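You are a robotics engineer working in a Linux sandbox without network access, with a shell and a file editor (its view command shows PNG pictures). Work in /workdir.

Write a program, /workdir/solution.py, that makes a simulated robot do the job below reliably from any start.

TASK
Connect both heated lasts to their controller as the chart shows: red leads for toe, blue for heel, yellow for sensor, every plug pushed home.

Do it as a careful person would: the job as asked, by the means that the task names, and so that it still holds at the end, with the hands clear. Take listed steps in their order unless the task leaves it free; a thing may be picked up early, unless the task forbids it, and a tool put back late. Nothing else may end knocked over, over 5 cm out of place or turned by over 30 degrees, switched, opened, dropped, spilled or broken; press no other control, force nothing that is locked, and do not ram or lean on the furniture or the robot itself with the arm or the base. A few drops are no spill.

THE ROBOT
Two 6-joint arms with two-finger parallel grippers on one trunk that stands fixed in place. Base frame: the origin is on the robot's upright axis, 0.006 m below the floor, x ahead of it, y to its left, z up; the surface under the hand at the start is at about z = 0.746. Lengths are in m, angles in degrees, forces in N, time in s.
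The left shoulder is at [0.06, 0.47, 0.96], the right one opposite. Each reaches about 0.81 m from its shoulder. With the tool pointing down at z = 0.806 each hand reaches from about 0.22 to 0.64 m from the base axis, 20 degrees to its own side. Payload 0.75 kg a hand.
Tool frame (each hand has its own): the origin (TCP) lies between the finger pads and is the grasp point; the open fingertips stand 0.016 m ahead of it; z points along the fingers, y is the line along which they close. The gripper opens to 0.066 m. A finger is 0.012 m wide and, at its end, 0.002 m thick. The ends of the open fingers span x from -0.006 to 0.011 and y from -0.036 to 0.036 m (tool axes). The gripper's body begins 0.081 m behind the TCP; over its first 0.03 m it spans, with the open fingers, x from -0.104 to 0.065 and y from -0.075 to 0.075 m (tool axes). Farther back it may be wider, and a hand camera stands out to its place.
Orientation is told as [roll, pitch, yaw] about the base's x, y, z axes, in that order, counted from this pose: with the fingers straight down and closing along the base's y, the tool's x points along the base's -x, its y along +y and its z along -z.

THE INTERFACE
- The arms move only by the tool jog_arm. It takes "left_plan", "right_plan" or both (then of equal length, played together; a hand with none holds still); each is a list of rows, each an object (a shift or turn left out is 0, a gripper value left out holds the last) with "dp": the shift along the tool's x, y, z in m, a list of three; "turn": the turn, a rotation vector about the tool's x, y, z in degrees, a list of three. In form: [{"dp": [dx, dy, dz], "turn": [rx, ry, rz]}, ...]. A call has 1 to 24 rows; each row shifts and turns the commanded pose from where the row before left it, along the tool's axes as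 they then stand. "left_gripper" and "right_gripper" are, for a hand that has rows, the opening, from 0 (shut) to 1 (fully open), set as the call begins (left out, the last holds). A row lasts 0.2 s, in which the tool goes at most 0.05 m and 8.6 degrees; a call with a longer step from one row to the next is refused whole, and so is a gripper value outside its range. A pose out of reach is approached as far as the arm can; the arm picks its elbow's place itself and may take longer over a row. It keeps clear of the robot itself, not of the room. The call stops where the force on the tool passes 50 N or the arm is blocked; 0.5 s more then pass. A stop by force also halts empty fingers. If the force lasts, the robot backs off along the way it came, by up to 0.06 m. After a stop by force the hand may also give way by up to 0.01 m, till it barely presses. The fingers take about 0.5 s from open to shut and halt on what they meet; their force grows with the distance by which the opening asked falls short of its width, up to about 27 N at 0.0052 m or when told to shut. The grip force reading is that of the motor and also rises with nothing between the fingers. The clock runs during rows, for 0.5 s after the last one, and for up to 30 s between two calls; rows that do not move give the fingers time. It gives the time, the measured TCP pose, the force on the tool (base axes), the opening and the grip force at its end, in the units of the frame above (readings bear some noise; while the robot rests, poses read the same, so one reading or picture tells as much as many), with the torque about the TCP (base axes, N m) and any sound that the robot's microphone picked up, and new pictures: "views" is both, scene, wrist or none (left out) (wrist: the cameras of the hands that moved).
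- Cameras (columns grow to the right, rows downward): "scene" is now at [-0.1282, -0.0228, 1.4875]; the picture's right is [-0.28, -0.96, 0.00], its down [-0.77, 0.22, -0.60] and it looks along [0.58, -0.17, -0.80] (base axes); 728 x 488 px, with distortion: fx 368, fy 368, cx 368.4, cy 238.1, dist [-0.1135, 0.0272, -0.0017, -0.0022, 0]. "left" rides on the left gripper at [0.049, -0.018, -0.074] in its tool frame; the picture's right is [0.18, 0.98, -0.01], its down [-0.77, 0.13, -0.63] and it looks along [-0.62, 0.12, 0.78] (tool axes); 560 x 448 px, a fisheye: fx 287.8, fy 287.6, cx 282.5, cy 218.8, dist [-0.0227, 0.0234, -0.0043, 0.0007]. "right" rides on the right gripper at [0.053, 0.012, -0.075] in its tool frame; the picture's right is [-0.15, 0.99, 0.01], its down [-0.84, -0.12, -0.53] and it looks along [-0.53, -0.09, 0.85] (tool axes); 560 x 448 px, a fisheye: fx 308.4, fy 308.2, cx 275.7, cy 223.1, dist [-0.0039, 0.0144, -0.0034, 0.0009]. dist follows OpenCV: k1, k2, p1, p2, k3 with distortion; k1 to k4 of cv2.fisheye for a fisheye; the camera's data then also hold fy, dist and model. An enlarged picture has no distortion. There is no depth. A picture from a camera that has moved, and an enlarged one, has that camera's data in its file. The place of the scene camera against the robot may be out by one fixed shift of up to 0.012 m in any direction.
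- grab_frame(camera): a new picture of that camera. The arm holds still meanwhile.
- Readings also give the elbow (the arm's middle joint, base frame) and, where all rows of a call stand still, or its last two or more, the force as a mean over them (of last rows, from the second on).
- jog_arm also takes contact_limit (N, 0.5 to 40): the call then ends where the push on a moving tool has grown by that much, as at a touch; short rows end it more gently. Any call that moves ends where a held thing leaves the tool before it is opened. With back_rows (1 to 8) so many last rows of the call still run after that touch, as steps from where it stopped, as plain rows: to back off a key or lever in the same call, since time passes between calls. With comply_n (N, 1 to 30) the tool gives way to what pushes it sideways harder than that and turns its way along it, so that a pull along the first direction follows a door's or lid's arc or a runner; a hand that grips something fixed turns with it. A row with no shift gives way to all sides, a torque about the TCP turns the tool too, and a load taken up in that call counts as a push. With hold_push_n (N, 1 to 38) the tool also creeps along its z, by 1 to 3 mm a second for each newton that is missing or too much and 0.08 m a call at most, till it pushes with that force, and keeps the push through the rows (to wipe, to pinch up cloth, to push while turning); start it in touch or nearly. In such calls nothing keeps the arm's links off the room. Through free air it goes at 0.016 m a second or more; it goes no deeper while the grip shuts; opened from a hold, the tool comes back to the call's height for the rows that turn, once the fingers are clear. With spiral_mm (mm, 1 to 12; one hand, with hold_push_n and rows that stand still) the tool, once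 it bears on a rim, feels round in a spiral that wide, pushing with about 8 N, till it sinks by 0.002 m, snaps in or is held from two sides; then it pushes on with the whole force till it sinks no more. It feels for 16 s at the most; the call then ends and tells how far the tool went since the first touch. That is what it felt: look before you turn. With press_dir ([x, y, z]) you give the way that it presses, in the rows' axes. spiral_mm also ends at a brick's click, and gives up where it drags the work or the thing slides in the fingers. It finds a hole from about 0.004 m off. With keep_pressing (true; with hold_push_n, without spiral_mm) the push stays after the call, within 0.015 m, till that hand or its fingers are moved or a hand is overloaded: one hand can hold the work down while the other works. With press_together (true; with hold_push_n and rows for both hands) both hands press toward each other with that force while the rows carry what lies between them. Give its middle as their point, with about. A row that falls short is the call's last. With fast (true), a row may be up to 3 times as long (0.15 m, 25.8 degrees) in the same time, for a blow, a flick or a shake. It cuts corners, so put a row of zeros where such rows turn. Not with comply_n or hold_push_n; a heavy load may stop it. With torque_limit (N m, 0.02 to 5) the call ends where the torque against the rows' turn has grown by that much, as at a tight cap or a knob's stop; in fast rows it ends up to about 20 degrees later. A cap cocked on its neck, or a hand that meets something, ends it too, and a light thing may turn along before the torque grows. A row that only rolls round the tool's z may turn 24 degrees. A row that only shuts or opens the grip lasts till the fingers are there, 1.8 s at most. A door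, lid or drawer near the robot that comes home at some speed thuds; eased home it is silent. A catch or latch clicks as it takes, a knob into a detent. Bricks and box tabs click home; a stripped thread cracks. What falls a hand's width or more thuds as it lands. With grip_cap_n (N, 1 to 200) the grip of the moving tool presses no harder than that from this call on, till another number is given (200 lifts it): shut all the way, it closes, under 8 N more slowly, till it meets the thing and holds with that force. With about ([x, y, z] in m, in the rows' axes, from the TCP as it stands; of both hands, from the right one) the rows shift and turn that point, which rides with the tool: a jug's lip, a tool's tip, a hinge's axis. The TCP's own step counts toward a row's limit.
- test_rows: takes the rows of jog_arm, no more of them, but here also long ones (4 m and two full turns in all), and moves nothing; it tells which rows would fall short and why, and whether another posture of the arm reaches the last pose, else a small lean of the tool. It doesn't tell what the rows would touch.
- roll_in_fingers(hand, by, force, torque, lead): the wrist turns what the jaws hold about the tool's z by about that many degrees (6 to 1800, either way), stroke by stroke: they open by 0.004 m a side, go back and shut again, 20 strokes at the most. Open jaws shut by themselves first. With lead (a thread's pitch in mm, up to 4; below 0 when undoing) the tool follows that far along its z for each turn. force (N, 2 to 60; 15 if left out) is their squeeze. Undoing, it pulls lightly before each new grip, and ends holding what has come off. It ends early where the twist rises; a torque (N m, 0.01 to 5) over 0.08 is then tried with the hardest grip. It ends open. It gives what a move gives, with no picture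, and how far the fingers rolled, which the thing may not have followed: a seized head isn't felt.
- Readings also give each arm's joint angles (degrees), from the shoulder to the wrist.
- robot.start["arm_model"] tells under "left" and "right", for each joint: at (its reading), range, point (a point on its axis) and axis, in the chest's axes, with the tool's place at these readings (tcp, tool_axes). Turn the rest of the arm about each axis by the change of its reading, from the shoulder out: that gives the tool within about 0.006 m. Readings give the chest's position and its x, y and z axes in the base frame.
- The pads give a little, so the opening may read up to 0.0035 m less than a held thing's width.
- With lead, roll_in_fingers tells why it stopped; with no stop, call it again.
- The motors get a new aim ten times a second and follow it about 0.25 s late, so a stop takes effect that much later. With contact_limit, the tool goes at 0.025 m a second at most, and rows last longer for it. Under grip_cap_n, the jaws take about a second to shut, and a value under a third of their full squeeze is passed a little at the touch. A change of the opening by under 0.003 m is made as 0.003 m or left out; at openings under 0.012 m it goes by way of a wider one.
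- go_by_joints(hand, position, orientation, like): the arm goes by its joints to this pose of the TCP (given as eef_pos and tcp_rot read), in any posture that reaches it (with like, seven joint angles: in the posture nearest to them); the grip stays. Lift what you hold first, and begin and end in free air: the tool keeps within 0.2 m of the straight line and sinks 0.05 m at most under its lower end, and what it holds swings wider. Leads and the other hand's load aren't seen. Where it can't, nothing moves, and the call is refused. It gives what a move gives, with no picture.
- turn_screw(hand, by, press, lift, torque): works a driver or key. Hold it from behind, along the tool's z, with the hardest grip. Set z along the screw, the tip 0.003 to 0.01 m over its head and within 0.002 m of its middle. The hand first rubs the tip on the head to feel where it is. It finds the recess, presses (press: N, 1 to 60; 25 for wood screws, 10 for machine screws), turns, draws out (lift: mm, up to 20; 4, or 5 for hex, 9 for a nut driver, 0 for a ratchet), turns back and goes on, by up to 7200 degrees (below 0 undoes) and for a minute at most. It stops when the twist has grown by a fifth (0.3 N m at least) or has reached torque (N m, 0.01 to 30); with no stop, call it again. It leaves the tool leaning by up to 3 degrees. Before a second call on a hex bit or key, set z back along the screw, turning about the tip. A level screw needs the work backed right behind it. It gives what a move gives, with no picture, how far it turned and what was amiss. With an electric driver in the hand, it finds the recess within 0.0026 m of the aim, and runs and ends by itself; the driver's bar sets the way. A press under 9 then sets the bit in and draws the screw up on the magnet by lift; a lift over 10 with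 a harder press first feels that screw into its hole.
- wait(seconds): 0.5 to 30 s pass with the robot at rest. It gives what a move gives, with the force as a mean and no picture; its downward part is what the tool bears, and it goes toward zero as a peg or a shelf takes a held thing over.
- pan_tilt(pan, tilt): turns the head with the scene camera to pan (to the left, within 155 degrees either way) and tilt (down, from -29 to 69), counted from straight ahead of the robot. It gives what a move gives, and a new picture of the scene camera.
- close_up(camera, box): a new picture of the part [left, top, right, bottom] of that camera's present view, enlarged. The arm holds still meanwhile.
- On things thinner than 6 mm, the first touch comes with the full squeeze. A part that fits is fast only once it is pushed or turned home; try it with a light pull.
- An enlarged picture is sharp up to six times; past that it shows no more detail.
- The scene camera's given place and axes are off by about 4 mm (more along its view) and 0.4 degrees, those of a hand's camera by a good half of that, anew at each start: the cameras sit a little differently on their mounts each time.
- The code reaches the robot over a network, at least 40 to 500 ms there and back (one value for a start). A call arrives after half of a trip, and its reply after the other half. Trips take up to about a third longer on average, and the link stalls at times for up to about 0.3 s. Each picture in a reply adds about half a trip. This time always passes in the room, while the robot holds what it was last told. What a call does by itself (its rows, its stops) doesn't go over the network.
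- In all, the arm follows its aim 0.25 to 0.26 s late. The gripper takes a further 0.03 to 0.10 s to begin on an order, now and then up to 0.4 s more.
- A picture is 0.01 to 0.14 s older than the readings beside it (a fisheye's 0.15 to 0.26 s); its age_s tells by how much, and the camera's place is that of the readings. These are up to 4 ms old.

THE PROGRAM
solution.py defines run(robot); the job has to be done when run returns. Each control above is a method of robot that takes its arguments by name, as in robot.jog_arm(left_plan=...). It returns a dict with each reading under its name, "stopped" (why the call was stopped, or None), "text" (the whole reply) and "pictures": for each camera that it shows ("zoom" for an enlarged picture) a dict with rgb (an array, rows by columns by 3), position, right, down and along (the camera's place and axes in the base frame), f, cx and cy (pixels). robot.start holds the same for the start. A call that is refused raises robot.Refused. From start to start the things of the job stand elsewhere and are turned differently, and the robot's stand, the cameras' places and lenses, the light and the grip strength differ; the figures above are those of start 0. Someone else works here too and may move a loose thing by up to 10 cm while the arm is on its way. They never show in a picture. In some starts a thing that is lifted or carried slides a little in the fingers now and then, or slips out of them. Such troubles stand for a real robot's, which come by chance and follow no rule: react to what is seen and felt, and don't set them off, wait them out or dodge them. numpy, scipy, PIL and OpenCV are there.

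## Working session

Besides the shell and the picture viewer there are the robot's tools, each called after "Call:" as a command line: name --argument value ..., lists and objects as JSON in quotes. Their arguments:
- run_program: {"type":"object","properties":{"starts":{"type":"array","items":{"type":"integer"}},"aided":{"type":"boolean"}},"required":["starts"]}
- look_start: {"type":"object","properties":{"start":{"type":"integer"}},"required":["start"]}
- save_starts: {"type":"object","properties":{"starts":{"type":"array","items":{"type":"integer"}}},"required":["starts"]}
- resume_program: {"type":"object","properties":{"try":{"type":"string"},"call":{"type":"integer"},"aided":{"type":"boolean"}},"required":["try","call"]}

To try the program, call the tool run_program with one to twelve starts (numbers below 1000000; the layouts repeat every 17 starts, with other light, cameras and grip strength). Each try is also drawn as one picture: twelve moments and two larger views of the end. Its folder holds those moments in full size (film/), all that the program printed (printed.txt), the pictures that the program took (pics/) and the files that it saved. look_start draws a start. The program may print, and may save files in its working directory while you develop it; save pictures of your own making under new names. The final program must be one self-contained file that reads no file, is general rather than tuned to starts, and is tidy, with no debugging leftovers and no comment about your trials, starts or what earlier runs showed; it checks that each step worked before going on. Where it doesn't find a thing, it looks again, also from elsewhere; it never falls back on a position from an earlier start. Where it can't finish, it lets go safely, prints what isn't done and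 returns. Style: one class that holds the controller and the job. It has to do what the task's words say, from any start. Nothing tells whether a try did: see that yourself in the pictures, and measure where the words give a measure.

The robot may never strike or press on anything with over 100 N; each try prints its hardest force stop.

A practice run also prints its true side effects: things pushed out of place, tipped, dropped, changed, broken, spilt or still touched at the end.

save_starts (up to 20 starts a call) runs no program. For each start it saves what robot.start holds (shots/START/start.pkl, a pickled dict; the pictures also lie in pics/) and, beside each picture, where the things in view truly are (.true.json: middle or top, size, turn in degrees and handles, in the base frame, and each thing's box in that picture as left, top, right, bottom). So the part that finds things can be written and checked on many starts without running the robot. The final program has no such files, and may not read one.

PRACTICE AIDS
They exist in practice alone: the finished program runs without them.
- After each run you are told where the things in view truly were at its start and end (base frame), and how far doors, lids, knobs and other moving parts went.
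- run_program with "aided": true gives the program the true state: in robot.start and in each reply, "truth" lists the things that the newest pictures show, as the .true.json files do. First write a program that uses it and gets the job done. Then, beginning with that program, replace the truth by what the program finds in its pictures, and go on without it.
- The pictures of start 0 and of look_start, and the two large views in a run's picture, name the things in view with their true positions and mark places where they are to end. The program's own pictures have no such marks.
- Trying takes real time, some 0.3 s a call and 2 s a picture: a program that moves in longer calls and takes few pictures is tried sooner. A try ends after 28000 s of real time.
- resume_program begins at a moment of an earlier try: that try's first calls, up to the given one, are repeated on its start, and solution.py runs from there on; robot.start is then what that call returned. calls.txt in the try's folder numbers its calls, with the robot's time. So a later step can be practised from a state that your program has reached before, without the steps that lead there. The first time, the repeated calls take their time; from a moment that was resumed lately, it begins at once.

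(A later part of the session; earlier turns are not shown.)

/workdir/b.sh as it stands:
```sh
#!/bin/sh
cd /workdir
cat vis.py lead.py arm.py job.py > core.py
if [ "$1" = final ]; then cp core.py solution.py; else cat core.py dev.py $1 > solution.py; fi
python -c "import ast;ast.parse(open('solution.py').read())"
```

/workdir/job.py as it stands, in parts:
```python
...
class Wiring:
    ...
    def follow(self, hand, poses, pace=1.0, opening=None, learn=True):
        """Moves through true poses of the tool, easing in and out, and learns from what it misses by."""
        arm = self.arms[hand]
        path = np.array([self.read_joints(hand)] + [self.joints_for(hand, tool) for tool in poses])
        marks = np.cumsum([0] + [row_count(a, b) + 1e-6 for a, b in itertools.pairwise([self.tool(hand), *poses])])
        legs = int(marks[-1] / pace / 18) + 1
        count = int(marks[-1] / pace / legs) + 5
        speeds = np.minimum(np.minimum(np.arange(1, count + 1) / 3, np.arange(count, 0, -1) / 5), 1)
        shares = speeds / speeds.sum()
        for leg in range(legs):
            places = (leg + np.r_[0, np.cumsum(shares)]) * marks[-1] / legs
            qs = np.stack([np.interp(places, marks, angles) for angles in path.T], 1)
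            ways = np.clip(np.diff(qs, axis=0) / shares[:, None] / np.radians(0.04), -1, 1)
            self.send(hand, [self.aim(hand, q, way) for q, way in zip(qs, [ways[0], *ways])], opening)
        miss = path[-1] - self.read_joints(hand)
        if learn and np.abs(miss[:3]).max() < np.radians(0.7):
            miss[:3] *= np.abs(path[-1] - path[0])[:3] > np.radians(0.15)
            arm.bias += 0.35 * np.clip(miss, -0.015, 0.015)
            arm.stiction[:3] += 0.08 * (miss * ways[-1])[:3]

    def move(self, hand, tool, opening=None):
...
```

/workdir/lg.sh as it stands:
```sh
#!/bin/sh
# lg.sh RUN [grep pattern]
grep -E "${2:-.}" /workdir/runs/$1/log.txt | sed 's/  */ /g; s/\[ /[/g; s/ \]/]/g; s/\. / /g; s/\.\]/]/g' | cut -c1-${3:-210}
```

```bash
cd /workdir && cat vis.py
```

```text
import functools
import itertools
from types import SimpleNamespace

import cv2
import numpy as np
from scipy import ndimage
from scipy.spatial.transform import Rotation

COLOURS = ("red", "blue", "yellow")

# Nominal sizes of the equipment (m); all are multiplied by one measured scale.
PITCH = 0.046
SOCKET_HEIGHT = 0.040
RING_OUTER, RING_INNER = 0.0125, 0.00725
UNIT_SPACING = 0.29
BODY = np.array([0.0135, 0.007, 0.007])
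BODY_ROUND = 0.0025
BOOT_LENGTH, BOOT_WIDE, BOOT_NARROW = 0.009, 0.0046, 0.00325
PIN = {"red": 0.0093, "blue": 0.0093, "yellow": 0.0135}
CABLE = 0.305
TRACE_STEP = 0.004

# The arms.
HANDS = ("left", "right")
UPPER_ARM = np.array([0.05955, 0, 0.3])
FOREARM, HAND, FINGERTIP, FULL_OPENING = 0.3, 0.1998, 0.016, 0.066
MOST_LEAN = np.radians(69.5)
FINGERS_DOWN = np.diag([-1.0, 1, -1])
STIFFNESS = np.array([75, 220, 200, 60, 37, 10.4])
SAG = np.radians([0, 2.3, 1.4, 3.5, 4, 0])
STICTION = np.radians([0.25, 0.76, 0.45, 0, 0, 0])
# How far off the shoulder's place, the joints' zeros, their sag and the camera's mount may be.
ERROR_WIDTHS = np.r_[[0.01] * 3, np.radians([1.5, 1.5, 1.5, 3, 3, 3, 1, 1.5, 1.5, 4, 4, 1]), [0.002] * 3, [0.004] * 3]
PARKED = {"left": (0.3, 0.5, 1.06), "right": (0.3, -0.5, 1.06)}
OPENING = 0.028
FINGER_POINTS = 24
MOST_SETBACKS = 6

# What the hands keep clear of: the robot's own deck (base frame) and the equipment (panel frame).
DECK = np.array([[[-1, -1, 0], [0.182, 1, 0.835]]])
UNITS = np.array([[[0, -0.158, -1], [0.13, 0.158, 0.085]],
                  [[0, -0.425, -1], [0.11, 0.425, 0.057]],
                  [[0.01, 0.17, -1], [0.1, 0.425, 0.15]],
                  [[0.01, -0.425, -1], [0.1, -0.17, 0.15]],
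                  [[0.13, -0.23, -1], [0.4, 1, 0.4]]])
BENCH_FRONT, BENCH_SIDE = -0.28, 0.47
DECK_SHADOW = 0.24


# ---------------------------------------------------------------- geometry

def unit(v):
    v = np.asarray(v, float)
    return v / np.maximum(np.linalg.norm(v, axis=-1, keepdims=True), 1e-12)


def turn(axis, angle):
    """Rotation matrix about a coordinate axis (0, 1, 2); the angle is in radians."""
    c, s = np.cos(angle), np.sin(angle)
    i, j = (axis + 1) % 3, (axis + 2) % 3
    m = np.eye(3)
    m[i, i], m[i, j], m[j, i], m[j, j] = c, -s, s, c
    return m


def pose(position=(0, 0, 0), axes=None):
    m = np.eye(4)
    m[:3, 3] = position
    if axes is not None:
        m[:3, :3] = axes
    return m


def inverse(m):
    return pose(-m[:3, :3].T @ m[:3, 3], m[:3, :3].T)


def apply(m, points):
    return np.asarray(points, float) @ m[:3, :3].T + m[:3, 3]


def twist(x):
    """The pose of a shift and a rotation vector."""
    return pose(x[:3], cv2.Rodrigues(np.asarray(x[3:6], float))[0])


def untwist(m):
    return np.r_[m[:3, 3], Rotation.from_matrix(m[:3, :3]).as_rotvec()]


def robust_fit(residuals, x, sigma, cut, rounds=4):
    """Gauss-Newton with Tukey weights and a zero-mean prior of width sigma on x."""
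    sigma = np.asarray(sigma, float)
    for _ in range(rounds):
        r = residuals(x)
        jac = np.stack([(residuals(x + d) - r) * 1e3 for d in np.diag(sigma * 1e-3)], 1)
        w = np.clip(1 - (r / cut) ** 2, 0, 1) ** 2 / (cut / 3) ** 2
        normal = jac.T @ (jac * w[:, None]) + np.eye(len(x))
        x = x - sigma * np.linalg.solve(normal, jac.T @ (w * r) + x / sigma)
    return x


# ---------------------------------------------------------------- pictures

def camera_pose(pic):
    axes = np.stack([pic["right"], pic["down"], pic["along"]], 1)
    return pose(pic["position"], Rotation.from_matrix(axes).as_matrix())


def lens(pic):
    matrix = np.array([[pic["f"], 0, pic["cx"]], [0, pic.get("fy", pic["f"]), pic["cy"]], [0, 0, 1.0]])
    return matrix, np.asarray(pic.get("dist", np.zeros(5)), float)


def project(pic, points):
    """Pixels of points given in the camera's frame."""
    points = np.asarray(points, float)
    matrix, dist = lens(pic)
    flat = (points[..., :2] / np.maximum(points[..., 2:], 1e-3)).reshape(-1, 2)
    if pic.get("model") == "fisheye":
        pixels = cv2.fisheye.distortPoints(flat[None], matrix, dist)
    elif dist.any():
        flat = np.c_[np.clip(flat, -1.6, 1.6), np.ones(len(flat))]
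        pixels = cv2.projectPoints(flat, np.zeros(3), np.zeros(3), matrix, dist)[0]
    else:
        pixels = flat * np.diag(matrix)[:2] + matrix[:2, 2]
    return pixels.reshape(points.shape[:-1] + (2,))


def rays(pic, pixels):
    """Lines of sight, in the camera's frame, through pixels."""
    undistort = cv2.fisheye.undistortPoints if pic.get("model") == "fisheye" else cv2.undistortPoints
    flat = undistort(np.array(pixels, float).reshape(-1, 1, 2), *lens(pic)).reshape(-1, 2)
    return unit(np.c_[flat, np.ones(len(flat))])


def on_plane(camera, sights, axis, level=0.0):
    """Where lines of sight meet the plane on which one coordinate equals level."""
    ways = sights @ camera[:3, :3].T
    return camera[:3, 3] + ways * ((level - camera[axis, 3]) / ways[..., axis])[..., None]


def sample(image, pixels, outside=0.0):
    return ndimage.map_coordinates(image, [pixels[..., 1], pixels[..., 0]], order=1, cval=outside)


def layers(pic):
    """Maps of how red, blue, yellow and light each pixel is, after balancing the white."""
    if "layers" not in pic:
        rgb = cv2.GaussianBlur(pic["rgb"].astype(np.float32), (0, 0), 0.8) + 1
        some = rgb[::5, ::5].reshape(-1, 3)
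        level = some.min(1)
        white = np.median(some[level >= 0.7 * np.percentile(level, 95)], 0)
        r, g, b = cv2.split(rgb / white)
        top = np.maximum(np.maximum(r, g), b)
        norm = top + 0.08
        pic["layers"] = {"red": (r - 2 * g + np.minimum(b, g)) / norm,
                         "blue": (b - r) / norm,
                         "yellow": (np.minimum(r, g) - b) / norm,
                         "light": top}
    return pic["layers"]


def falling_edges(profiles, least):
    """Per row, where the profile falls most steeply (-1 to 1, the middle preferred) and by how much."""
    count = profiles.shape[1]
    place = np.linspace(-1, 1, count)
    slope = -np.nan_to_num(ndimage.gaussian_filter1d(profiles, 1.0, order=1, axis=1, mode="nearest"))
    best = np.clip(np.argmax(slope * (1 - 0.5 * place ** 2), 1), 3, count - 4)
    rows = np.arange(len(profiles))
    before, peak, after = (slope[rows, best + k] for k in (-1, 0, 1))
    shift = np.clip(0.5 * (after - before) / np.maximum(2 * peak - before - after, 1e-6), -1, 1)
    fall = np.nan_to_num(profiles[rows, best - 3] - profiles[rows, best + 3])
    return (best + shift) * 2 / (count - 1) - 1, (fall > least) & (peak >= np.maximum(before, after))


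def circle(count):
    angles = (np.arange(count) + 0.5) * 2 * np.pi / count
    return np.stack([np.zeros(count), np.cos(angles), np.sin(angles)], 1)


# ---------------------------------------------------------------- sockets
# The panel frame has x into the units' fronts, y to the left along the row of sockets, z up.

def socket_row(scale):
    """The y of the twelve sockets in the panel frame, from left to right."""
    pitch = PITCH * scale
    last = UNIT_SPACING - 0.587 * pitch
    middles = np.array([last, 1.5 * pitch, -1.5 * pitch, -last])
    return (middles[:, None] + pitch * np.array([1, 0, -1])).ravel()


def seek_rings(pic, camera, row, scale, reach, hidden=None):
    """Shifts the camera along the panel to where the picture shows the rings best."""
    cell = 0.001
    margin = reach + 0.02
    near = np.flatnonzero(np.abs(row - camera[1, 3]) < 0.1 + abs(camera[0, 3]))
    span = np.arange(-margin, margin + cell / 2, cell)
    ys, zs = np.meshgrid(span, span)
    radius = np.hypot(*np.mgrid[-18:19, -18:19]) * cell / scale
    ring = ((radius > RING_INNER + 0.0005) & (radius < RING_OUTER - 0.0005)).astype(np.float32)
    core = (radius < RING_INNER - 0.0005).astype(np.float32)
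    halo = ((radius > RING_OUTER + 0.001) & (radius < RING_OUTER + 0.005)).astype(np.float32)
    kernel = ring / ring.sum() - 0.6 * core / core.sum() - 0.6 * halo / halo.sum()
    score = np.zeros_like(ys)
    for k in near:
        pixels = project(pic, apply(inverse(camera), np.stack([0 * ys, ys + row[k], zs], -1)))
        patch = np.clip(sample(layers(pic)[COLOURS[k % 3]], pixels), 0, 0.45)
        if hidden is not None:
            patch *= 1 - sample(hidden, pixels)
        score += np.maximum(cv2.filter2D(patch, -1, kernel), 0) ** 2
    score[np.hypot(ys, zs) > reach] = 0
    best = np.argmax(score)
    return pose([0, -ys.flat[best], -zs.flat[best]]) @ camera


def fit_rings(pic, camera, row, scale, pivot, sigma, widths=(0.004, 0.003, 0.002), hidden=None):
    """Refines the camera's pose in the panel frame on the rings' edges.

    Gives the pose and, for each ring, the share of its edges that agree with it.
    """
    spokes = circle(32)
    index = np.repeat(np.arange(len(row)), 2 * len(spokes))
    way = np.tile(np.r_[spokes, -spokes], (len(row), 1))
    radius = np.tile(np.repeat([RING_OUTER, -RING_INNER], len(spokes)), len(row)) * scale
    centre = np.outer(row[index], [0, 1, 0])
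    around, back = pose(pivot), pose(-np.asarray(pivot)) @ camera
    x = np.zeros(7)
    share = np.zeros(len(row))
    for width in widths:
        now = around @ twist(x) @ back
        steps = radius[:, None] + np.linspace(-width, width, 25)
        pixels = project(pic, apply(inverse(now), centre[:, None] + way[:, None] * steps[..., None]))
        profiles = np.empty(steps.shape)
        for k, colour in enumerate(COLOURS):
            profiles[index % 3 == k] = sample(layers(pic)[colour], pixels[index % 3 == k], np.nan)
        light = sample(layers(pic)["light"], pixels) + 0.08
        place, found = falling_edges(profiles * light / light.max(1, keepdims=True), 0.06)
        edges = apply(inverse(now), centre + way * (radius + place * width)[:, None])
        if hidden is not None:
            found &= sample(hidden, project(pic, edges)) < 0.5
        if found.sum() < 8:
            return camera, np.zeros(len(row))

        def residuals(x):
            hits = on_plane(around @ twist(x) @ back, edges[found], 0)
            return np.linalg.norm(hits - centre[found], axis=1) - np.abs(radius[found] + x[6])

        x = robust_fit(residuals, x, np.r_[sigma, 0.0001], width * 1.2, 2)
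        x = robust_fit(residuals, x, np.r_[sigma, 0.0001], width * 0.4, 3)
        good = np.abs(residuals(x)) < 0.0005
        share = np.bincount(index[found][good], minlength=len(row)) / (2 * len(spokes))
    return around @ twist(x) @ back, share


def ring_marks(pic):
    """The colour number and pixel of each coloured ring with a dark middle."""
    marks = []
    for k, colour in enumerate(COLOURS):
        layer = layers(pic)[colour]
        for level in (0.2, 0.3, 0.4, 0.5):
            outlines, tree = cv2.findContours((layer > level).astype(np.uint8), cv2.RETR_CCOMP, cv2.CHAIN_APPROX_NONE)
            for hole, links in zip(outlines, tree[0] if outlines else ()):
                if links[3] < 0 or len(hole) < 12:
                    continue
                inner, outer = cv2.fitEllipse(hole), cv2.fitEllipse(outlines[links[3]])
                middle = np.array(outer[0])
                if (np.linalg.norm(middle - inner[0]) < 0.08 * outer[1][1]
                        and 1.15 < outer[1][1] / max(inner[1][1], 1) < 2.6 and outer[1][0] > 0.4 * outer[1][1]
                        and all(np.linalg.norm(middle - other) > 4 for _, other in marks)):
                    marks.append((k, middle))
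    return marks


def match_rings(pic, camera, row, pivot):
    """Moves the camera's pose in the panel frame so that the rings in its picture fall on their sockets."""
    marks = ring_marks(pic)
    if not marks:
        return None
    sights = rays(pic, [pixel for _, pixel in marks])
    sockets = np.outer(row, [0, 1, 0])
    gaps = np.linalg.norm(on_plane(camera, sights, 0)[:, None] - sockets, axis=2)
    gaps[np.array([k for k, _ in marks])[:, None] != np.arange(12) % 3] = np.inf
    near = (gaps.min(1) < 0.06) & (sights @ camera[0, :3] > 0.4)
    if near.sum() < 2:
        return None
    sights, sockets = sights[near], sockets[gaps.argmin(1)[near]]

    def moved(x):
        return pose(pivot) @ twist(x) @ pose(-np.asarray(pivot)) @ camera

    x = np.zeros(6)
    for cut in (0.1, 0.03, 0.01, 0.004):
        x = robust_fit(lambda x: (on_plane(moved(x), sights, 0) - sockets)[:, 1:].ravel(),
                       x, np.array([1, 3, 3, 10, 2, 4]) * max(cut, 0.01), cut, 2)
    return moved(x)


def fit_panel(eye, colours, sights, height):
    """The panel's pose and scale from lines of sight to rings, and which sockets were among them."""
    def meet(level):
        return (eye + sights * ((level - eye[2]) / sights[:, 2])[:, None])[:, :2]

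    def sockets(x):
        return x[:2] + np.outer(socket_row(1 + x[4]), [-np.sin(x[3]), np.cos(x[3])])

    def pairs(x, limit):
        gaps = np.linalg.norm(meet(height + x[2])[:, None] - sockets(x), axis=2)
        return np.nonzero((gaps < limit) & (colours[:, None] == np.arange(12) % 3))

    spots, best, most = meet(height), None, 0
    for i in np.flatnonzero(colours == 0):
        for j in np.flatnonzero(colours > 0):
            step = (spots[i] - spots[j]) / colours[j]
            scale = np.linalg.norm(step) / PITCH
            if abs(scale - 1) > 0.15 or step[1] < abs(step[0]):
                continue
            for red in socket_row(scale)[::3]:
                x = np.r_[spots[i] - unit(step) * red, 0, np.arctan2(-step[0], step[1]), scale - 1]
                for limit in (0.025, 0.012, 0.004):
                    seen, which = pairs(x, limit)
                    x = robust_fit(lambda x: (meet(height + x[2])[seen] - sockets(x)[which]).ravel(),
                                   x, [3, 3, 0.03, 1, 0.05], 1.5 * limit, 2)
                which = set(pairs(x, 0.003)[1])
                if len(which) > most:
                    best, most = (pose([x[0], x[1], height + x[2]], turn(2, x[3])), 1 + x[4], which), len(which)
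            if most == 12:
                return best
    return best


# ---------------------------------------------------------------- plugs
# A plug's frame has its origin in the middle of the body and x toward the pin.

def plug_outlines(pic, plug, scale):
    """Outlines of the body and the boot, each as model points and pixels; plug is in the camera's frame."""
    signs = np.array([[a, b, c] for a in (-1, 1) for b in (-1, 1) for c in (-1, 1)])
    corners = signs * (BODY - BODY_ROUND) * scale
    sight = unit(corners - inverse(plug)[:3, 3])
    side = unit(np.cross(sight, plug[0, :3]))
    ring = circle(20)
    rounds = ring[None, :, 1:2] * side[:, None] + ring[None, :, 2:] * np.cross(sight, side)[:, None]
    body = (corners[:, None] + rounds * BODY_ROUND * scale).reshape(-1, 3)
    boot = np.r_[ring * BOOT_WIDE - [BODY[0], 0, 0], ring * BOOT_NARROW - [BODY[0] + BOOT_LENGTH, 0, 0]] * scale
    outlines = []
    for points in (body, boot):
        pixels = np.clip(project(pic, apply(plug, points)), -5000, 5000).astype(np.float32)
        hull = cv2.convexHull(pixels, returnPoints=False)[:, 0]
        outlines.append((points[hull], pixels[hull]))
    return outlines


def spread(points, pixels, count):
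    """Evenly spaced model points along an outline, with their outward directions in the picture."""
    points, pixels = np.r_[points, points[:1]], np.r_[pixels, pixels[:1]]
    sides = np.diff(pixels, axis=0)
    ends = np.r_[0, np.cumsum(np.linalg.norm(sides, axis=1))]
    places = (np.arange(count) + 0.5) * ends[-1] / count
    along = unit(sides[np.clip(np.searchsorted(ends, places) - 1, 0, len(sides) - 1)])
    return np.stack([np.interp(places, ends, c) for c in points.T], 1), np.c_[along[:, 1], -along[:, 0]]


def depth_inside(outline, pixels):
    return np.array([cv2.pointPolygonTest(outline, (float(u), float(v)), True) for u, v in pixels])


def fit_plug(pic, colour, plug, scale, sigma, widths=(0.004, 0.003, 0.002, 0.0015), start=None):
    """Refines a plug's pose in the camera's frame on its outline; also gives the share that agrees."""
    tint = np.maximum(layers(pic)[colour], 0)
    blackness = -tint - np.minimum(layers(pic)["light"], 0.7)
    x = np.zeros(6) if start is None else untwist(inverse(plug) @ start)
    share = 0.0
    for width in widths:
        now = plug @ twist(x)
        per_metre = pic["f"] / max(np.linalg.norm(now[:3, 3]), 0.03)
        body, boot = plug_outlines(pic, now, scale)
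        from_behind = inverse(now)[0, 3] < -BODY[0] * scale
        points, normals, targets, tried = [], [], [], 0
        for part, other, image, count, covered in ((body, boot, tint, 56, from_behind),
                                                   (boot, body, blackness, 28, not from_behind)):
            model, out = spread(*part, count)
            pixels = project(pic, apply(now, model))
            shown = depth_inside(other[1], pixels) < (-0.0003 * per_metre if covered else np.inf)
            steps = np.linspace(-width, width, 25) * per_metre
            place, found = falling_edges(sample(image, pixels[:, None] + out[:, None] * steps[:, None], np.nan), 0.07)
            found &= shown
            tried += shown.sum()
            points.append(model[found])
            normals.append(out[found])
            targets.append((pixels + out * (place * width * per_metre)[:, None])[found])
        points, normals, targets = (np.concatenate(v) for v in (points, normals, targets))
        if len(points) < 10:
            return now, 0.0

        def residuals(x):
            return ((project(pic, apply(plug @ twist(x), points)) - targets) * normals).sum(1) / per_metre

        x = robust_fit(residuals, x, sigma, width * 1.3, 2)
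        x = robust_fit(residuals, x, sigma, width * 0.5, 2)
        share = (np.abs(residuals(x)) < max(0.0004, 0.8 / per_metre)).sum() / tried
    return plug @ twist(x), share


def seek_plug(pic, colour, plug, scale, reach, sizes=(0.93, 1.0, 1.08)):
    """Moves a plug's pose (camera frame) by up to reach to where the picture shows that shape best."""
    distance = np.linalg.norm(plug[:3, 3])
    shrink = min(1.0, 1200 * distance / pic["f"])
    per_metre = shrink * pic["f"] / distance
    tint, light = (cv2.resize(layers(pic)[name], None, fx=shrink, fy=shrink, interpolation=cv2.INTER_AREA)
                   for name in (colour, "light"))
    tint = np.clip((tint - 0.15) / 0.25, 0, 1)
    dark = np.clip((0.6 - light) / 0.25, 0, 1) * (1 - tint)
    middle = project(pic, plug[:3, 3])
    rows, columns = np.indices(tint.shape)
    away = np.hypot(columns - middle[0] * shrink, rows - middle[1] * shrink) / (reach * per_metre)
    half = int(0.032 * per_metre)
    best = (-np.inf, plug)
    for size in sizes:
        body, boot = (cv2.fillConvexPoly(np.zeros((2 * half + 1,) * 2, np.float32),
                                         np.round((pixels - middle) * shrink * size + half).astype(np.int32), 1)
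                      for _, pixels in plug_outlines(pic, plug, scale))
        both = np.maximum(body, boot)
        body, boot = (both - boot, boot) if inverse(plug)[0, 3] < 0 else (body, both - body)
        halo = cv2.dilate(both, np.ones((7, 7))) - both
        score = (cv2.filter2D(tint, -1, body / body.sum() - 0.7 * halo / halo.sum(), borderType=cv2.BORDER_CONSTANT)
                 + 0.4 * cv2.filter2D(dark, -1, boot / max(boot.sum(), 1), borderType=cv2.BORDER_CONSTANT))
        score = np.where(away < 1, score - 0.1 * away ** 2, -np.inf)
        k = np.argmax(score)
        if score.flat[k] > best[0]:
            sight = rays(pic, (np.array([columns.flat[k], rows.flat[k]]) + 0.5) / shrink - 0.5)[0]
            best = (score.flat[k], pose(sight * distance / size, plug[:3, :3]))
    return best[1]
```

```bash
cd /workdir && ./lg.sh 015_start25 'CAL|SURVEY|STEP|PUSH|SETBACK|!!|END|ring' 200
```

```text
 20 CAL left [-1.9 6 1.7] [0.7 -0.1 0.6 -2.3 -3.6 0.1] [0.2 -0.1 -0.5 -0.3] [0.5 0.7 0.9] [0 0 0] [5, 5, 3, 4, 3, 8] panel [509.5 9.5 778.2] [0 0 -0] 1.037
 41 CAL right [5.2 6.7 4.1] [0.7 0.1 -0.1 -1.4 -1 -3.5] [-0.2 -0.6 1 -0.7] [1.5 -0.9 -0.9] [0.1 0 -0] [6, 5, 3, 4, 3, 5] panel [509.5 9.5 778.2] [0 0 -0] 1.037
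 44 SURVEY False home [] ['roo', 'roo', 'boo', 'boo', 'yoo', 'yoo'] t=77
 44 STEP right blue 7 cost 0.7 at [-78.8 -51.1 -34.2] [0 0 78.1] grasp [-40 0 -0] 
 56 ring 0.48 [0 0 0.2] plug [-55 0.3 -1.2] [-0.9 0.6 0.7]
 58 ring 0.38 [-0 -0.4 0.4] plug [-35.7 0.7 -0.3] [0.4 -0 -0.3]
 66 !! jog_arm None ['heard: snap']
 67 PUSH True [-2.6 0.7 -0.4] [-0.8 1.1 -0.7] 6:[2.1 0.7 -0.3] 11:[4.3 0.7 -0.5] 15:[8.6 0.6 -0.5] end [8.3 0.6 -0.2]
 74 SURVEY False home [7] ['roo', 'roo', 'b#o', 'boo', 'yoo', 'yoo'] t=139
 74 STEP right blue 10 cost 0.2 at [-79.7 -344.6 -34.2] [0 0 -58.9] grasp [-40 0 -0] 
 84 ring 0.41 [0.1 0.2 0.9] plug [-53.7 0.4 0.5] [-0.6 0.1 -0.4]
 86 ring 0.34 [0 -0.3 0] plug [-35 0.1 0.8] [0.2 -0.3 -0]
 92 !! jog_arm None ['heard: snap']
 93 PUSH True [-2.8 -0.3 0.2] [1.1 0.2 0.1] 6:[4.3 -0.2 0.5] 11:[7.6 -0 0.4] 15:[9.3 -0 0.2] end [9 -0.1 0.4]
 100 SURVEY False home [7, 10] ['roo', 'roo', 'b##', 'boo', 'yoo', 'yoo'] t=188
 100 STEP left yellow 2 cost 0.2 at [-107.3 433.5 -34.2] [0 0 71.5] grasp [-40 0 -0] 
 110 ring 0.53 [0 0.2 1.1] plug [-57.9 -0.9 1.6] [0.2 -0.3 0.2]
 112 ring 0.41 [-0 -0.1 0] plug [-39.9 -0.6 1.5] [-0.2 -0.4 0.1]
 118 !! jog_arm None ['heard: snap']
 119 PUSH True [-3.3 -0.1 0.6] [1 0.3 0.2] 6:[6.1 -0.1 0.8] 11:[11 -0.3 0.6] 15:[13.1 -0.8 0.4] end [12.7 0.3 0.6]
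 126 SURVEY False home [2, 7, 10] ['roo', 'roo', 'b##', 'boo', 'yo#', 'yoo'] t=241
 126 STEP left yellow 5 cost 0.6 at [-176.5 69.4 -34.2] [0 0 -72.3] grasp [-40 0 -0] 
 138 ring 0.61 [0.3 0.3 1.2] plug [-58.9 1.2 -1.6] [0.2 0.4 -1]
 140 ring 0.47 [0 -0.6 -0.1] plug [-39.8 0.7 -0.6] [0.9 -0 -0.1]
 146 !! jog_arm None ['heard: snap']
 147 PUSH True [-3.9 -0.1 0] [2.1 0.3 0.2] 6:[7.3 0 0.5] 11:[9.6 -0.6 0.3] 15:[13.7 -1 0.3] end [13.5 0.5 0.6]
 155 SURVEY False home [2, 5, 7, 10] ['roo', 'roo', 'b##', 'boo', 'y##', 'yoo'] t=301
 155 STEP left blue 1 cost 0.2 at [-166.1 314 -34.2] [0 0 77.2] grasp [-40 0 -0] 
 165 ring 0.48 [0 0 1] plug [-53.6 -1.3 2] [0 -0.3 0.1]
 167 ring 0.47 [0 -0.2 -0] plug [-35.8 0.4 1] [-0.1 -0.2 0.2]
 172 !! jog_arm None ['heard: snap']
 173 PUSH True [-3.5 -0.4 0.5] [2.7 0.1 0.7] 6:[4.3 -0.3 0.5] 11:[8.5 -0.6 0.7] end [8.4 0.5 0.7]
 180 SURVEY False home [1, 2, 5, 7, 10] ['roo', 'roo', 'b##', 'bo#', 'y##', 'yoo'] t=347
 180 STEP left blue 4 cost 3.5 at [-50.2 -8.3 -34.2] [0 0 -46] grasp [-15 22 0] SHIFT [-125 31.7 -34.2] [-0 -0 -97.8]
 198 SURVEY False home [1, 2, 5, 7, 10] ['roo', 'roo', 'b##', 'bo#', 'y##', 'yoo'] t=381
 198 STEP left blue 4 cost 0.3 at [-157.8 -1.2 -34.2] [-0 -0 -118.2] grasp [-35 0 -0] 
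 211 ring 0.53 [-0.1 0.1 1.1] plug [-52.5 -1.4 1.7] [-0.1 -0.6 -0.2]
 213 ring 0.41 [-0 -0 0.2] plug [-34.4 -0.8 2.1] [-0.4 -0.4 -0.1]
 218 !! jog_arm None ['heard: snap']
 219 PUSH True [-3.2 0.2 -0.4] [0.6 -0.3 -0.3] 6:[4 -0.4 0.1] 11:[9.5 -0.7 0] end [9.7 0.4 0.4]
 226 SURVEY False home [1, 2, 4, 5, 7, 10] ['roo', 'roo', 'b##', 'b##', 'y##', 'yoo'] t=436
 226 STEP right yellow 11 cost 0.3 at [-120.6 -458.6 -34.2] [0 0 -87.2] grasp [-40 0 -0] 
 236 ring 0.42 [0 -0.2 0.8] plug [-57.2 1.4 1.2] [-0 -0.2 -0.2]
 238 ring 0.34 [0 -0.1 0.1] plug [-39.4 0.6 1.3] [0.4 -0.5 -0.3]
 244 !! jog_arm None ['heard: snap']
 245 PUSH True [-3.4 0.1 0.1] [2.8 -0.1 0.4] 6:[6.7 -0.3 0.6] 11:[8.8 -0.2 0.5] 15:[13.3 -0.1 0.8] end [13.3 -0.2 0.9]
 252 SURVEY False home [1, 2, 4, 5, 7, 10, 11] ['roo', 'roo', 'b##', 'b##', 'y##', 'yo#'] t=479
 252 STEP right yellow 8 cost 0.6 at [-121.5 -75.9 -34.2] [0 0 60.1] grasp [-20 0 -0] 
 263 ring 0.55 [-0.2 0.3 0.1] plug [-58.7 -1.9 -1.6] [0.3 0.2 0.8]
 265 ring 0.64 [-0 -0 0.3] plug [-40.4 -0.6 -0.8] [0.3 0.2 -0.3]
 272 !! jog_arm None ['heard: snap']
 273 PUSH True [-1 -0.5 -0.5] [1 0.4 -0.6] 6:[7.6 0.3 -0.2] 11:[12.8 0.3 -0.3] end [12.6 0.2 0.1]
 280 SURVEY False home [1, 2, 4, 5, 7, 8, 10, 11] ['roo', 'roo', 'b##', 'b##', 'y##', 'y##'] t=524
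 280 STEP left red 3 cost 0.1 at [-213.1 107.3 -34.2] [-0 -0 -93.6] grasp [-35 0 -0] 
 292 ring 0.64 [-0.1 0.5 1.3] plug [-54 0.5 -0.2] [-0 0.3 -0.8]
 294 ring 0.42 [0 -0.2 -0.2] plug [-35.2 0.7 1] [-0.8 -0.1 0.4]
 299 !! jog_arm None ['heard: snap']
 300 PUSH True [-3.2 0.2 0.6] [1 -0.1 0.1] 6:[4.4 -0.2 0.4] 11:[9.6 -0.4 0.4] end [9.5 0.3 0.2]
 307 SURVEY False home [1, 2, 3, 4, 5, 7, 8, 10, 11] ['ro#', 'roo', 'b##', 'b##', 'y##', 'y##'] t=569
 307 STEP left red 0 cost 1.4 at [-224.3 341.5 -34.2] [0 0 116.6] grasp [-40 10 0] 
 320 ring 0.47 [0.1 -0.3 0.7] plug [-52.5 -3.8 4.1] [-0.3 -0.6 -0.2]
 322 ring 0.39 [0 0.3 0.3] plug [-35.5 0.4 1.2] [-0.5 -0.5 0.6]
 328 !! jog_arm None ['heard: snap']
 329 PUSH True [-1.8 0.4 0.1] [3 -0.4 0.3] 6:[6.6 -0.7 0.7] 11:[8.4 -1.1 0.4] end [8.2 -0.5 0.5]
 336 SURVEY False home [0, 1, 2, 3, 4, 5, 7, 8, 10, 11] ['r##', 'roo', 'b##', 'b##', 'y##', 'y##'] t=619
 336 STEP right red 6 cost 0.6 at [-249.8 -36.4 -34.2] [0 0 108.1] grasp [-35 0 -0] 
 348 ring 0.50 [-0.1 0.1 -0] plug [-54.1 -1.2 0] [-0.1 0.3 0.7]
 350 ring 0.42 [0 -0.3 0.3] plug [-35.5 0.9 -0.4] [-0.7 -0.2 0]
 357 !! jog_arm None ['heard: snap']
 358 PUSH True [-1.3 -0.3 0.1] [2 0.3 0.2] 6:[5.8 0.1 0] 11:[9.1 0.2 -0] end [9 0.3 0.2]
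 366 SURVEY False home [0, 1, 2, 3, 4, 5, 6, 7, 8, 10, 11] ['r##', 'ro#', 'b##', 'b##', 'y##', 'y##'] t=670
 366 STEP right red 9 cost 2.4 at [-234.1 -268.4 -34.2] [-0 -0 -119.9] grasp [-40 -10 -0] 
 379 ring 0.41 [-0 0.1 0.8] plug [-52.7 1.8 2] [-0.7 -0.3 -0.3]
 381 ring 0.34 [-0 -0.2 -0] plug [-35.9 0.7 1.1] [0 -0.6 -0.1]
 387 !! jog_arm None ['heard: snap']
 388 PUSH True [-2.9 0.4 0.5] [0.3 0.3 0.4] 6:[3.2 0.2 0.4] 11:[5.3 0.1 0.6] 15:[8.9 0.1 0.5] end [8.8 0.2 0.6]
 395 SURVEY False home [0, 1, 2, 3, 4, 5, 6, 7, 8, 9, 10, 11] ['r##', 'r##', 'b##', 'b##', 'y##', 'y##'] t=720
 395 END 12 [0, 1, 2, 3, 4, 5, 6, 7, 8, 9, 10, 11] [0 0 0 0 0.5 0 0 0 0 0 0 0] t=720
```

View /workdir/runs/015_start25/film.png

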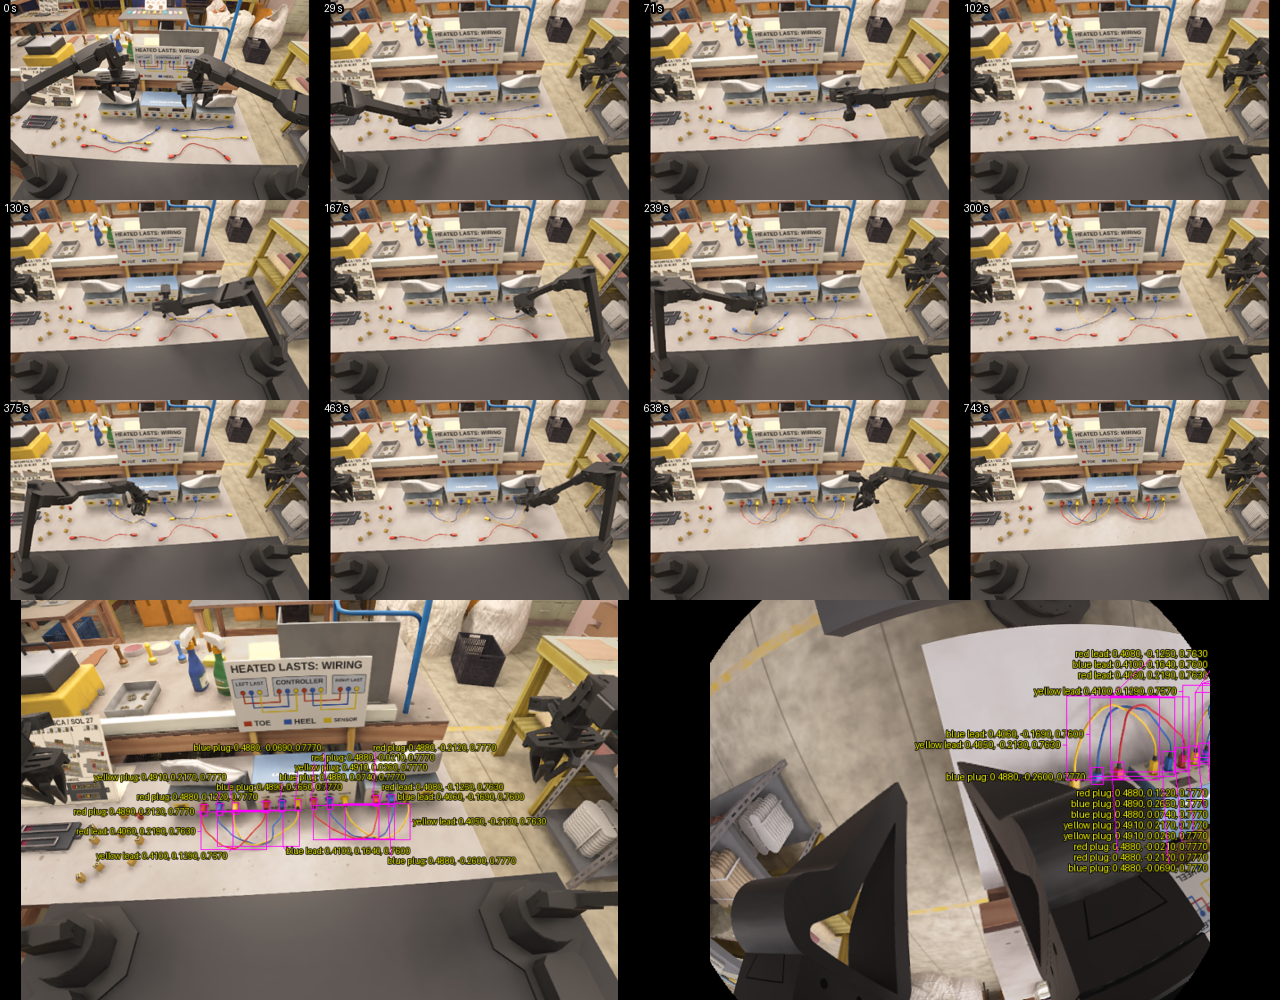

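```bash
cd /workdir && ./lg.sh 015_start25 'STEP|mv|plug|held' 150 | sed -n 14,90p
```

```text
 40 mv [-1 0.4 2.3] [6.1, -0.9, 3.7] [0.7 1.9 -0.2 0.7 -1.3 1.2] [2.6 6.6 4.5]
 44 STEP right blue 7 cost 0.7 at [-78.8 -51.1 -34.2] [0 0 78.1] grasp [-40 0 -0] 
 46 mv [-1 0.7 0.4] [-6.5, -4.8, 5.0] [0.4 2 0.1 1.7 -2.1 -1.7] [2.5 6.6 4.4]
 47 plug [0.87] [0.9 -2.7 -0.3] [1.7 0.6 -0.6]
 48 mv [0.1 0.4 0.6] [-3.7, -4.1, 5.5] [0.4 2.2 0.5 3.1 -2.2 -4] [2.5 6.6 4.3]
 49 plug [0.75] [0.7 -0.4 -0.6] [-1.3 -0.5 -0.4]
 50 mv [-0.2 0.7 0.6] [-4.0, -3.6, 5.2] [0.4 2.2 0.8 3.2 -2.8 -4.5] [2.5 6.6 4.3]
 52 mv [-0.6 -0.7 -2.8] [7.0, 5.4, -7.4] [0.5 1.3 0 0.2 -2.2 -1.5] [2.5 6.8 4.1]
 53 held [0.86, 0.84] [-1 -0.3 0] [0.1 -0 -0.4] 0.0138 33.0
 55 mv [-0.7 0.2 -1.2] [-5.8, -6.5, 3.5] [0.6 1 0.1 -1.3 -1.7 1] [2.5 6.8 4.1]
 56 held [0.88] [-0.6 0.2 0.2] [-0.7 0.3 0.4] 0.0138 33.3
 56 ring 0.48 [0 0 0.2] plug [-55 0.3 -1.2] [-0.9 0.6 0.7]
 57 mv [0.1 0.3 0.1] [-6.0, -7.5, 2.8] [0.5 0.9 0.6 -1.8 -2 1.4] [2.5 6.7 4]
 58 held [0.88] [-0.1 -0 0] [0.4 -0 -0.2] 0.0138 33.3
 58 ring 0.38 [-0 -0.4 0.4] plug [-35.7 0.7 -0.3] [0.4 -0 -0.3]
 59 mv [-0.2 0.1 -0.1] [-6.2, -7.6, 3.4] [0.4 1 -0.1 -0.5 -1.5 -1.5] [2.5 6.8 4.1]
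 60 mv [0.3 1.6 0.3] [-6.7, -8.5, 3.5] [0.1 0.8 0.2 1.3 -0.8 -2.2] [2.6 6.7 4.1]
 61 mv [0.6 1.3 0.5] [-1.5, 0.0, -1.2] [0.1 0.8 0.2 2.7 0.3 -2.9] [2.6 6.7 4.1]
 62 mv [-1.1 0.7 -0.4] [-6.9, -8.0, 2.6] [0.1 0.8 -0.1 2.6 0.6 -4] [2.6 6.7 4.1]
 63 mv [-4.7 1.3 -0.5] [-13.8, -13.7, 6.8] [0.1 0.8 -0.1 2.6 0.6 -4] [2.6 6.7 4.1]
 69 mv [0.1 0.3 -2.6] [6.8, 9.9, -5.9] [0.1 -0.5 0.4 3 1 -5.1] [2.6 7 4.2]
 70 mv [-1.1 1.3 0.9] [0.7, 1.1, -4.0] [-0.4 1.6 -0.7 2.4 1.7 -5] [2.7 6.5 4.5]
 74 STEP right blue 10 cost 0.2 at [-79.7 -344.6 -34.2] [0 0 -58.9] grasp [-40 0 -0] 
 75 mv [-1.2 -1.8 -1.5] [-4.4, -3.7, 3.2] [-0.3 -0 0.2 1.3 -0.6 -2] [2.7 6.1 4.3]
 76 plug [0.9] [-0.4 0.7 -1.7] [0.7 1.2 -2.6]
 77 mv [-0.2 -1.1 -1] [-5.2, -4.0, 3.2] [-0.3 -1.2 0.8 1.6 -1.9 -0.4] [2.7 5.9 4.1]
 78 plug [0.93] [0.1 0.2 -0.1] [-0.1 -0.3 -0.1]
 79 mv [-1.4 -0.8 0.4] [-4.7, -2.7, 5.5] [-0.3 -0.9 0.4 0.7 -2.9 1.5] [2.7 5.9 4.2]
 81 mv [-1.2 -0.8 -1.5] [5.9, 4.3, -7.2] [-0.2 -1.5 0.1 0.1 -2.9 1.2] [2.7 6.1 4.2]
 82 held [0.83, 0.86] [0 -0.1 -0.2] [0.6 -0.6 -0.5] 0.0138 33.4
 83 mv [0.3 0.5 1.3] [-4.0, -2.7, 4.3] [-0.4 -1 -0.1 1.2 -3.3 0.4] [2.7 6.2 4.2]
 84 held [0.84] [-0.3 0 0.1] [-0.7 0.3 -0.5] 0.0138 32.4
 84 ring 0.41 [0.1 0.2 0.9] plug [-53.7 0.4 0.5] [-0.6 0.1 -0.4]
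 85 mv [0.8 -0.3 0.6] [-3.6, -1.6, 5.3] [-0.2 -0.9 -0.3 4 -3.7 -2.3] [2.7 6.2 4.2]
 86 held [0.86] [-0.3 0 0.1] [0.1 -0 -0] 0.0138 32.6
 86 ring 0.34 [0 -0.3 0] plug [-35 0.1 0.8] [0.2 -0.3 -0]
 87 mv [0.6 0.4 1.3] [-6.4, -3.6, 3.2] [0.1 -0.3 0.1 2.7 -3 -2.6] [2.6 6.4 4.2]
 88 mv [0.7 -0.1 0.2] [-6.1, -3.9, 2.8] [0.1 -0.3 0.8 -0.1 -2.6 -1.5] [2.6 6.4 4]
 89 mv [-2.8 0.2 0.2] [-11.9, -4.3, 8.1] [0.1 -0.3 0.8 -0.1 -2.6 -1.5] [2.6 6.4 4]
 95 mv [-0.5 0.9 0] [6.4, 3.7, -5.7] [-0.3 -0.2 0.5 1.4 -2.6 -3.6] [2.5 6.4 3.9]
 96 mv [-1.1 1.2 0.5] [0.7, 0.6, -5.3] [-0.3 -0.2 0.5 1.4 -2.6 -3.6] [2.5 6.4 3.9]
 100 STEP left yellow 2 cost 0.2 at [-107.3 433.5 -34.2] [0 0 71.5] grasp [-40 0 -0] 
 101 mv [-1.5 0.8 -1.4] [-5.2, 3.4, 4.8] [-0.4 0.5 -0.5 0.9 -1.4 -2] [2.7 6.2 4.8]
 102 plug [0.91] [-1.9 -1.6 -0.4] [0.4 0.6 2.1]
 103 mv [-0.3 0.4 -1.3] [-5.0, 4.0, 3.4] [-0.4 -0.7 -0.2 0.3 -1.9 -1.8] [2.7 5.9 4.7]
 104 plug [0.94] [0.5 -0.2 -0.6] [-0.6 -0.5 -0.1]
 105 mv [-0.7 0.5 -0.5] [-5.6, 2.1, 5.4] [-0.4 -1.2 -0.1 0.5 -2.6 -2.2] [2.7 5.8 4.7]
 107 mv [0.3 0.5 -0.3] [6.5, -2.0, -7.0] [-0.3 -1.6 -0.4 -1 -2.5 0.5] [2.6 5.9 4.6]
 108 held [0.78, 0.81] [-0.2 0.7 0.4] [0.2 -0.1 0.4] 0.0138 33.4
 109 mv [0.4 -0.7 2.4] [-5.1, 3.9, 4.7] [-0.3 -0.3 -0.1 1.4 -2.2 -2.5] [2.6 6.1 4.6]
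 110 held [0.9] [-0.2 0 0.3] [0.1 -0.3 0.5] 0.0138 33.2
 110 ring 0.53 [0 0.2 1.1] plug [-57.9 -0.9 1.6] [0.2 -0.3 0.2]
 111 mv [0.3 -0.7 1.3] [-6.9, 5.0, 3.7] [0.1 -0 -0.3 -1.2 -3 0.5] [2.7 6.2 4.6]
 112 held [0.84] [-0.3 -0 0.1] [0 0 0] 0.0138 33.4
 112 ring 0.41 [-0 -0.1 0] plug [-39.9 -0.6 1.5] [-0.2 -0.4 0.1]
 113 mv [-0.6 -0.1 0.9] [-6.4, 4.3, 3.3] [0.1 0.7 -1 -1.6 -2.3 1.3] [2.7 6.4 4.8]
 114 mv [0.2 -0.1 0.6] [-6.5, 4.5, 2.8] [0.1 1.2 -1.3 -2.5 -1.3 2.5] [2.7 6.5 4.8]
 115 mv [-3 0 0.3] [-15.9, 9.1, 9.3] [0.1 1.2 -1.3 -2.5 -1.3 2.5] [2.7 6.5 4.8]
 121 mv [0.6 -0.6 0.1] [6.9, -5.1, -6.7] [-0.1 1.2 -1.6 -5.5 -0.2 4.9] [2.8 6.5 4.8]
 122 mv [-0.2 -1.7 1.5] [0.1, -1.1, -4.7] [0.3 2.9 -2 -4.2 0.6 4.5] [2.8 6.1 4.8]
 126 STEP left yellow 5 cost 0.6 at [-176.5 69.4 -34.2] [0 0 -72.3] grasp [-40 0 -0] 
 128 mv [0.1 -1.2 0.5] [2.8, -1.6, 3.9] [0.3 2.6 -1.9 -1.2 -0.4 1.9] [2.8 6.1 4.9]
 129 plug [0.86] [-1.6 3.8 -0.2] [-2.2 0.8 -0.6]
 130 mv [0.7 -0.7 -0] [-4.2, 3.9, 5.9] [0.1 2.2 -1.4 -1.1 -1 2.3] [2.8 6 4.8]
 131 plug [0.9] [0.5 0.3 -0.6] [0.9 -0.6 -0.1]
 132 mv [0.3 -0.6 0.5] [-3.6, 4.3, 5.7] [0.1 2.3 -0.7 -4.1 -0.7 5.3] [2.8 6 4.6]
 134 mv [-0.7 -1 -0.1] [4.0, -6.7, -8.4] [0.4 2 -0.4 -4 -1.2 5.4] [2.9 6 4.7]
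 135 held [0.74, 0.81] [-0 0.9 0.1] [-0.9 0.1 1] 0.0138 33.2
 137 mv [0.3 1.7 -0.7] [-5.8, 9.4, 3.7] [-0.2 2.4 -1.3 -3 -0.7 3.5] [2.9 6.1 4.9]
 138 held [0.74] [-0.9 -0.2 0.4] [-0 0.1 -0.9] 0.0138 32.7
 138 ring 0.61 [0.3 0.3 1.2] plug [-58.9 1.2 -1.6] [0.2 0.4 -1]
 139 mv [0.2 0.1 -0.7] [-6.1, 10.1, 2.8] [-0.4 2.1 -1 -2.5 -0.6 1.9] [2.8 6.1 4.8]
 140 held [0.81] [0 0 0] [0.7 -0.1 0.2] 0.0138 32.7
 140 ring 0.47 [0 -0.6 -0.1] plug [-39.8 0.7 -0.6] [0.9 -0 -0.1]
 141 mv [-0.3 0.6 -0.9] [-6.9, 10.2, 3.5] [-0.3 2 -1.6 -3 -0.4 2.4] [2.8 6 4.9]
 142 mv [-0.5 -0.1 0] [-8.3, 11.0, 3.4] [-0.2 2 -2.2 -3.4 -0.1 3] [2.9 6 5.1]
 143 mv [-1.9 0.2 0.2] [-11.1, 15.2, 5.5] [-0.2 2 -2.2 -3.4 -0.1 3] [2.9 6 5.1]
```

```bash
cd /workdir && python - <<'E'
import re
s=open('job.py').read()
s=s.replace("""            arm.bias += 0.35 * np.clip(miss, -0.015, 0.015)
            arm.stiction[:3] += 0.08 * (miss * ways[-1])[:3]
""","""            arm.bias += (0.35 if pace < 0.5 else 0.15) * np.clip(miss, -0.015, 0.015)
            if pace < 0.5:
                arm.stiction[:3] += 0.08 * (miss * ways[-1])[:3]
""")
open('job.py','w').write(s)
E
./b.sh
```

```text
(no output)
```

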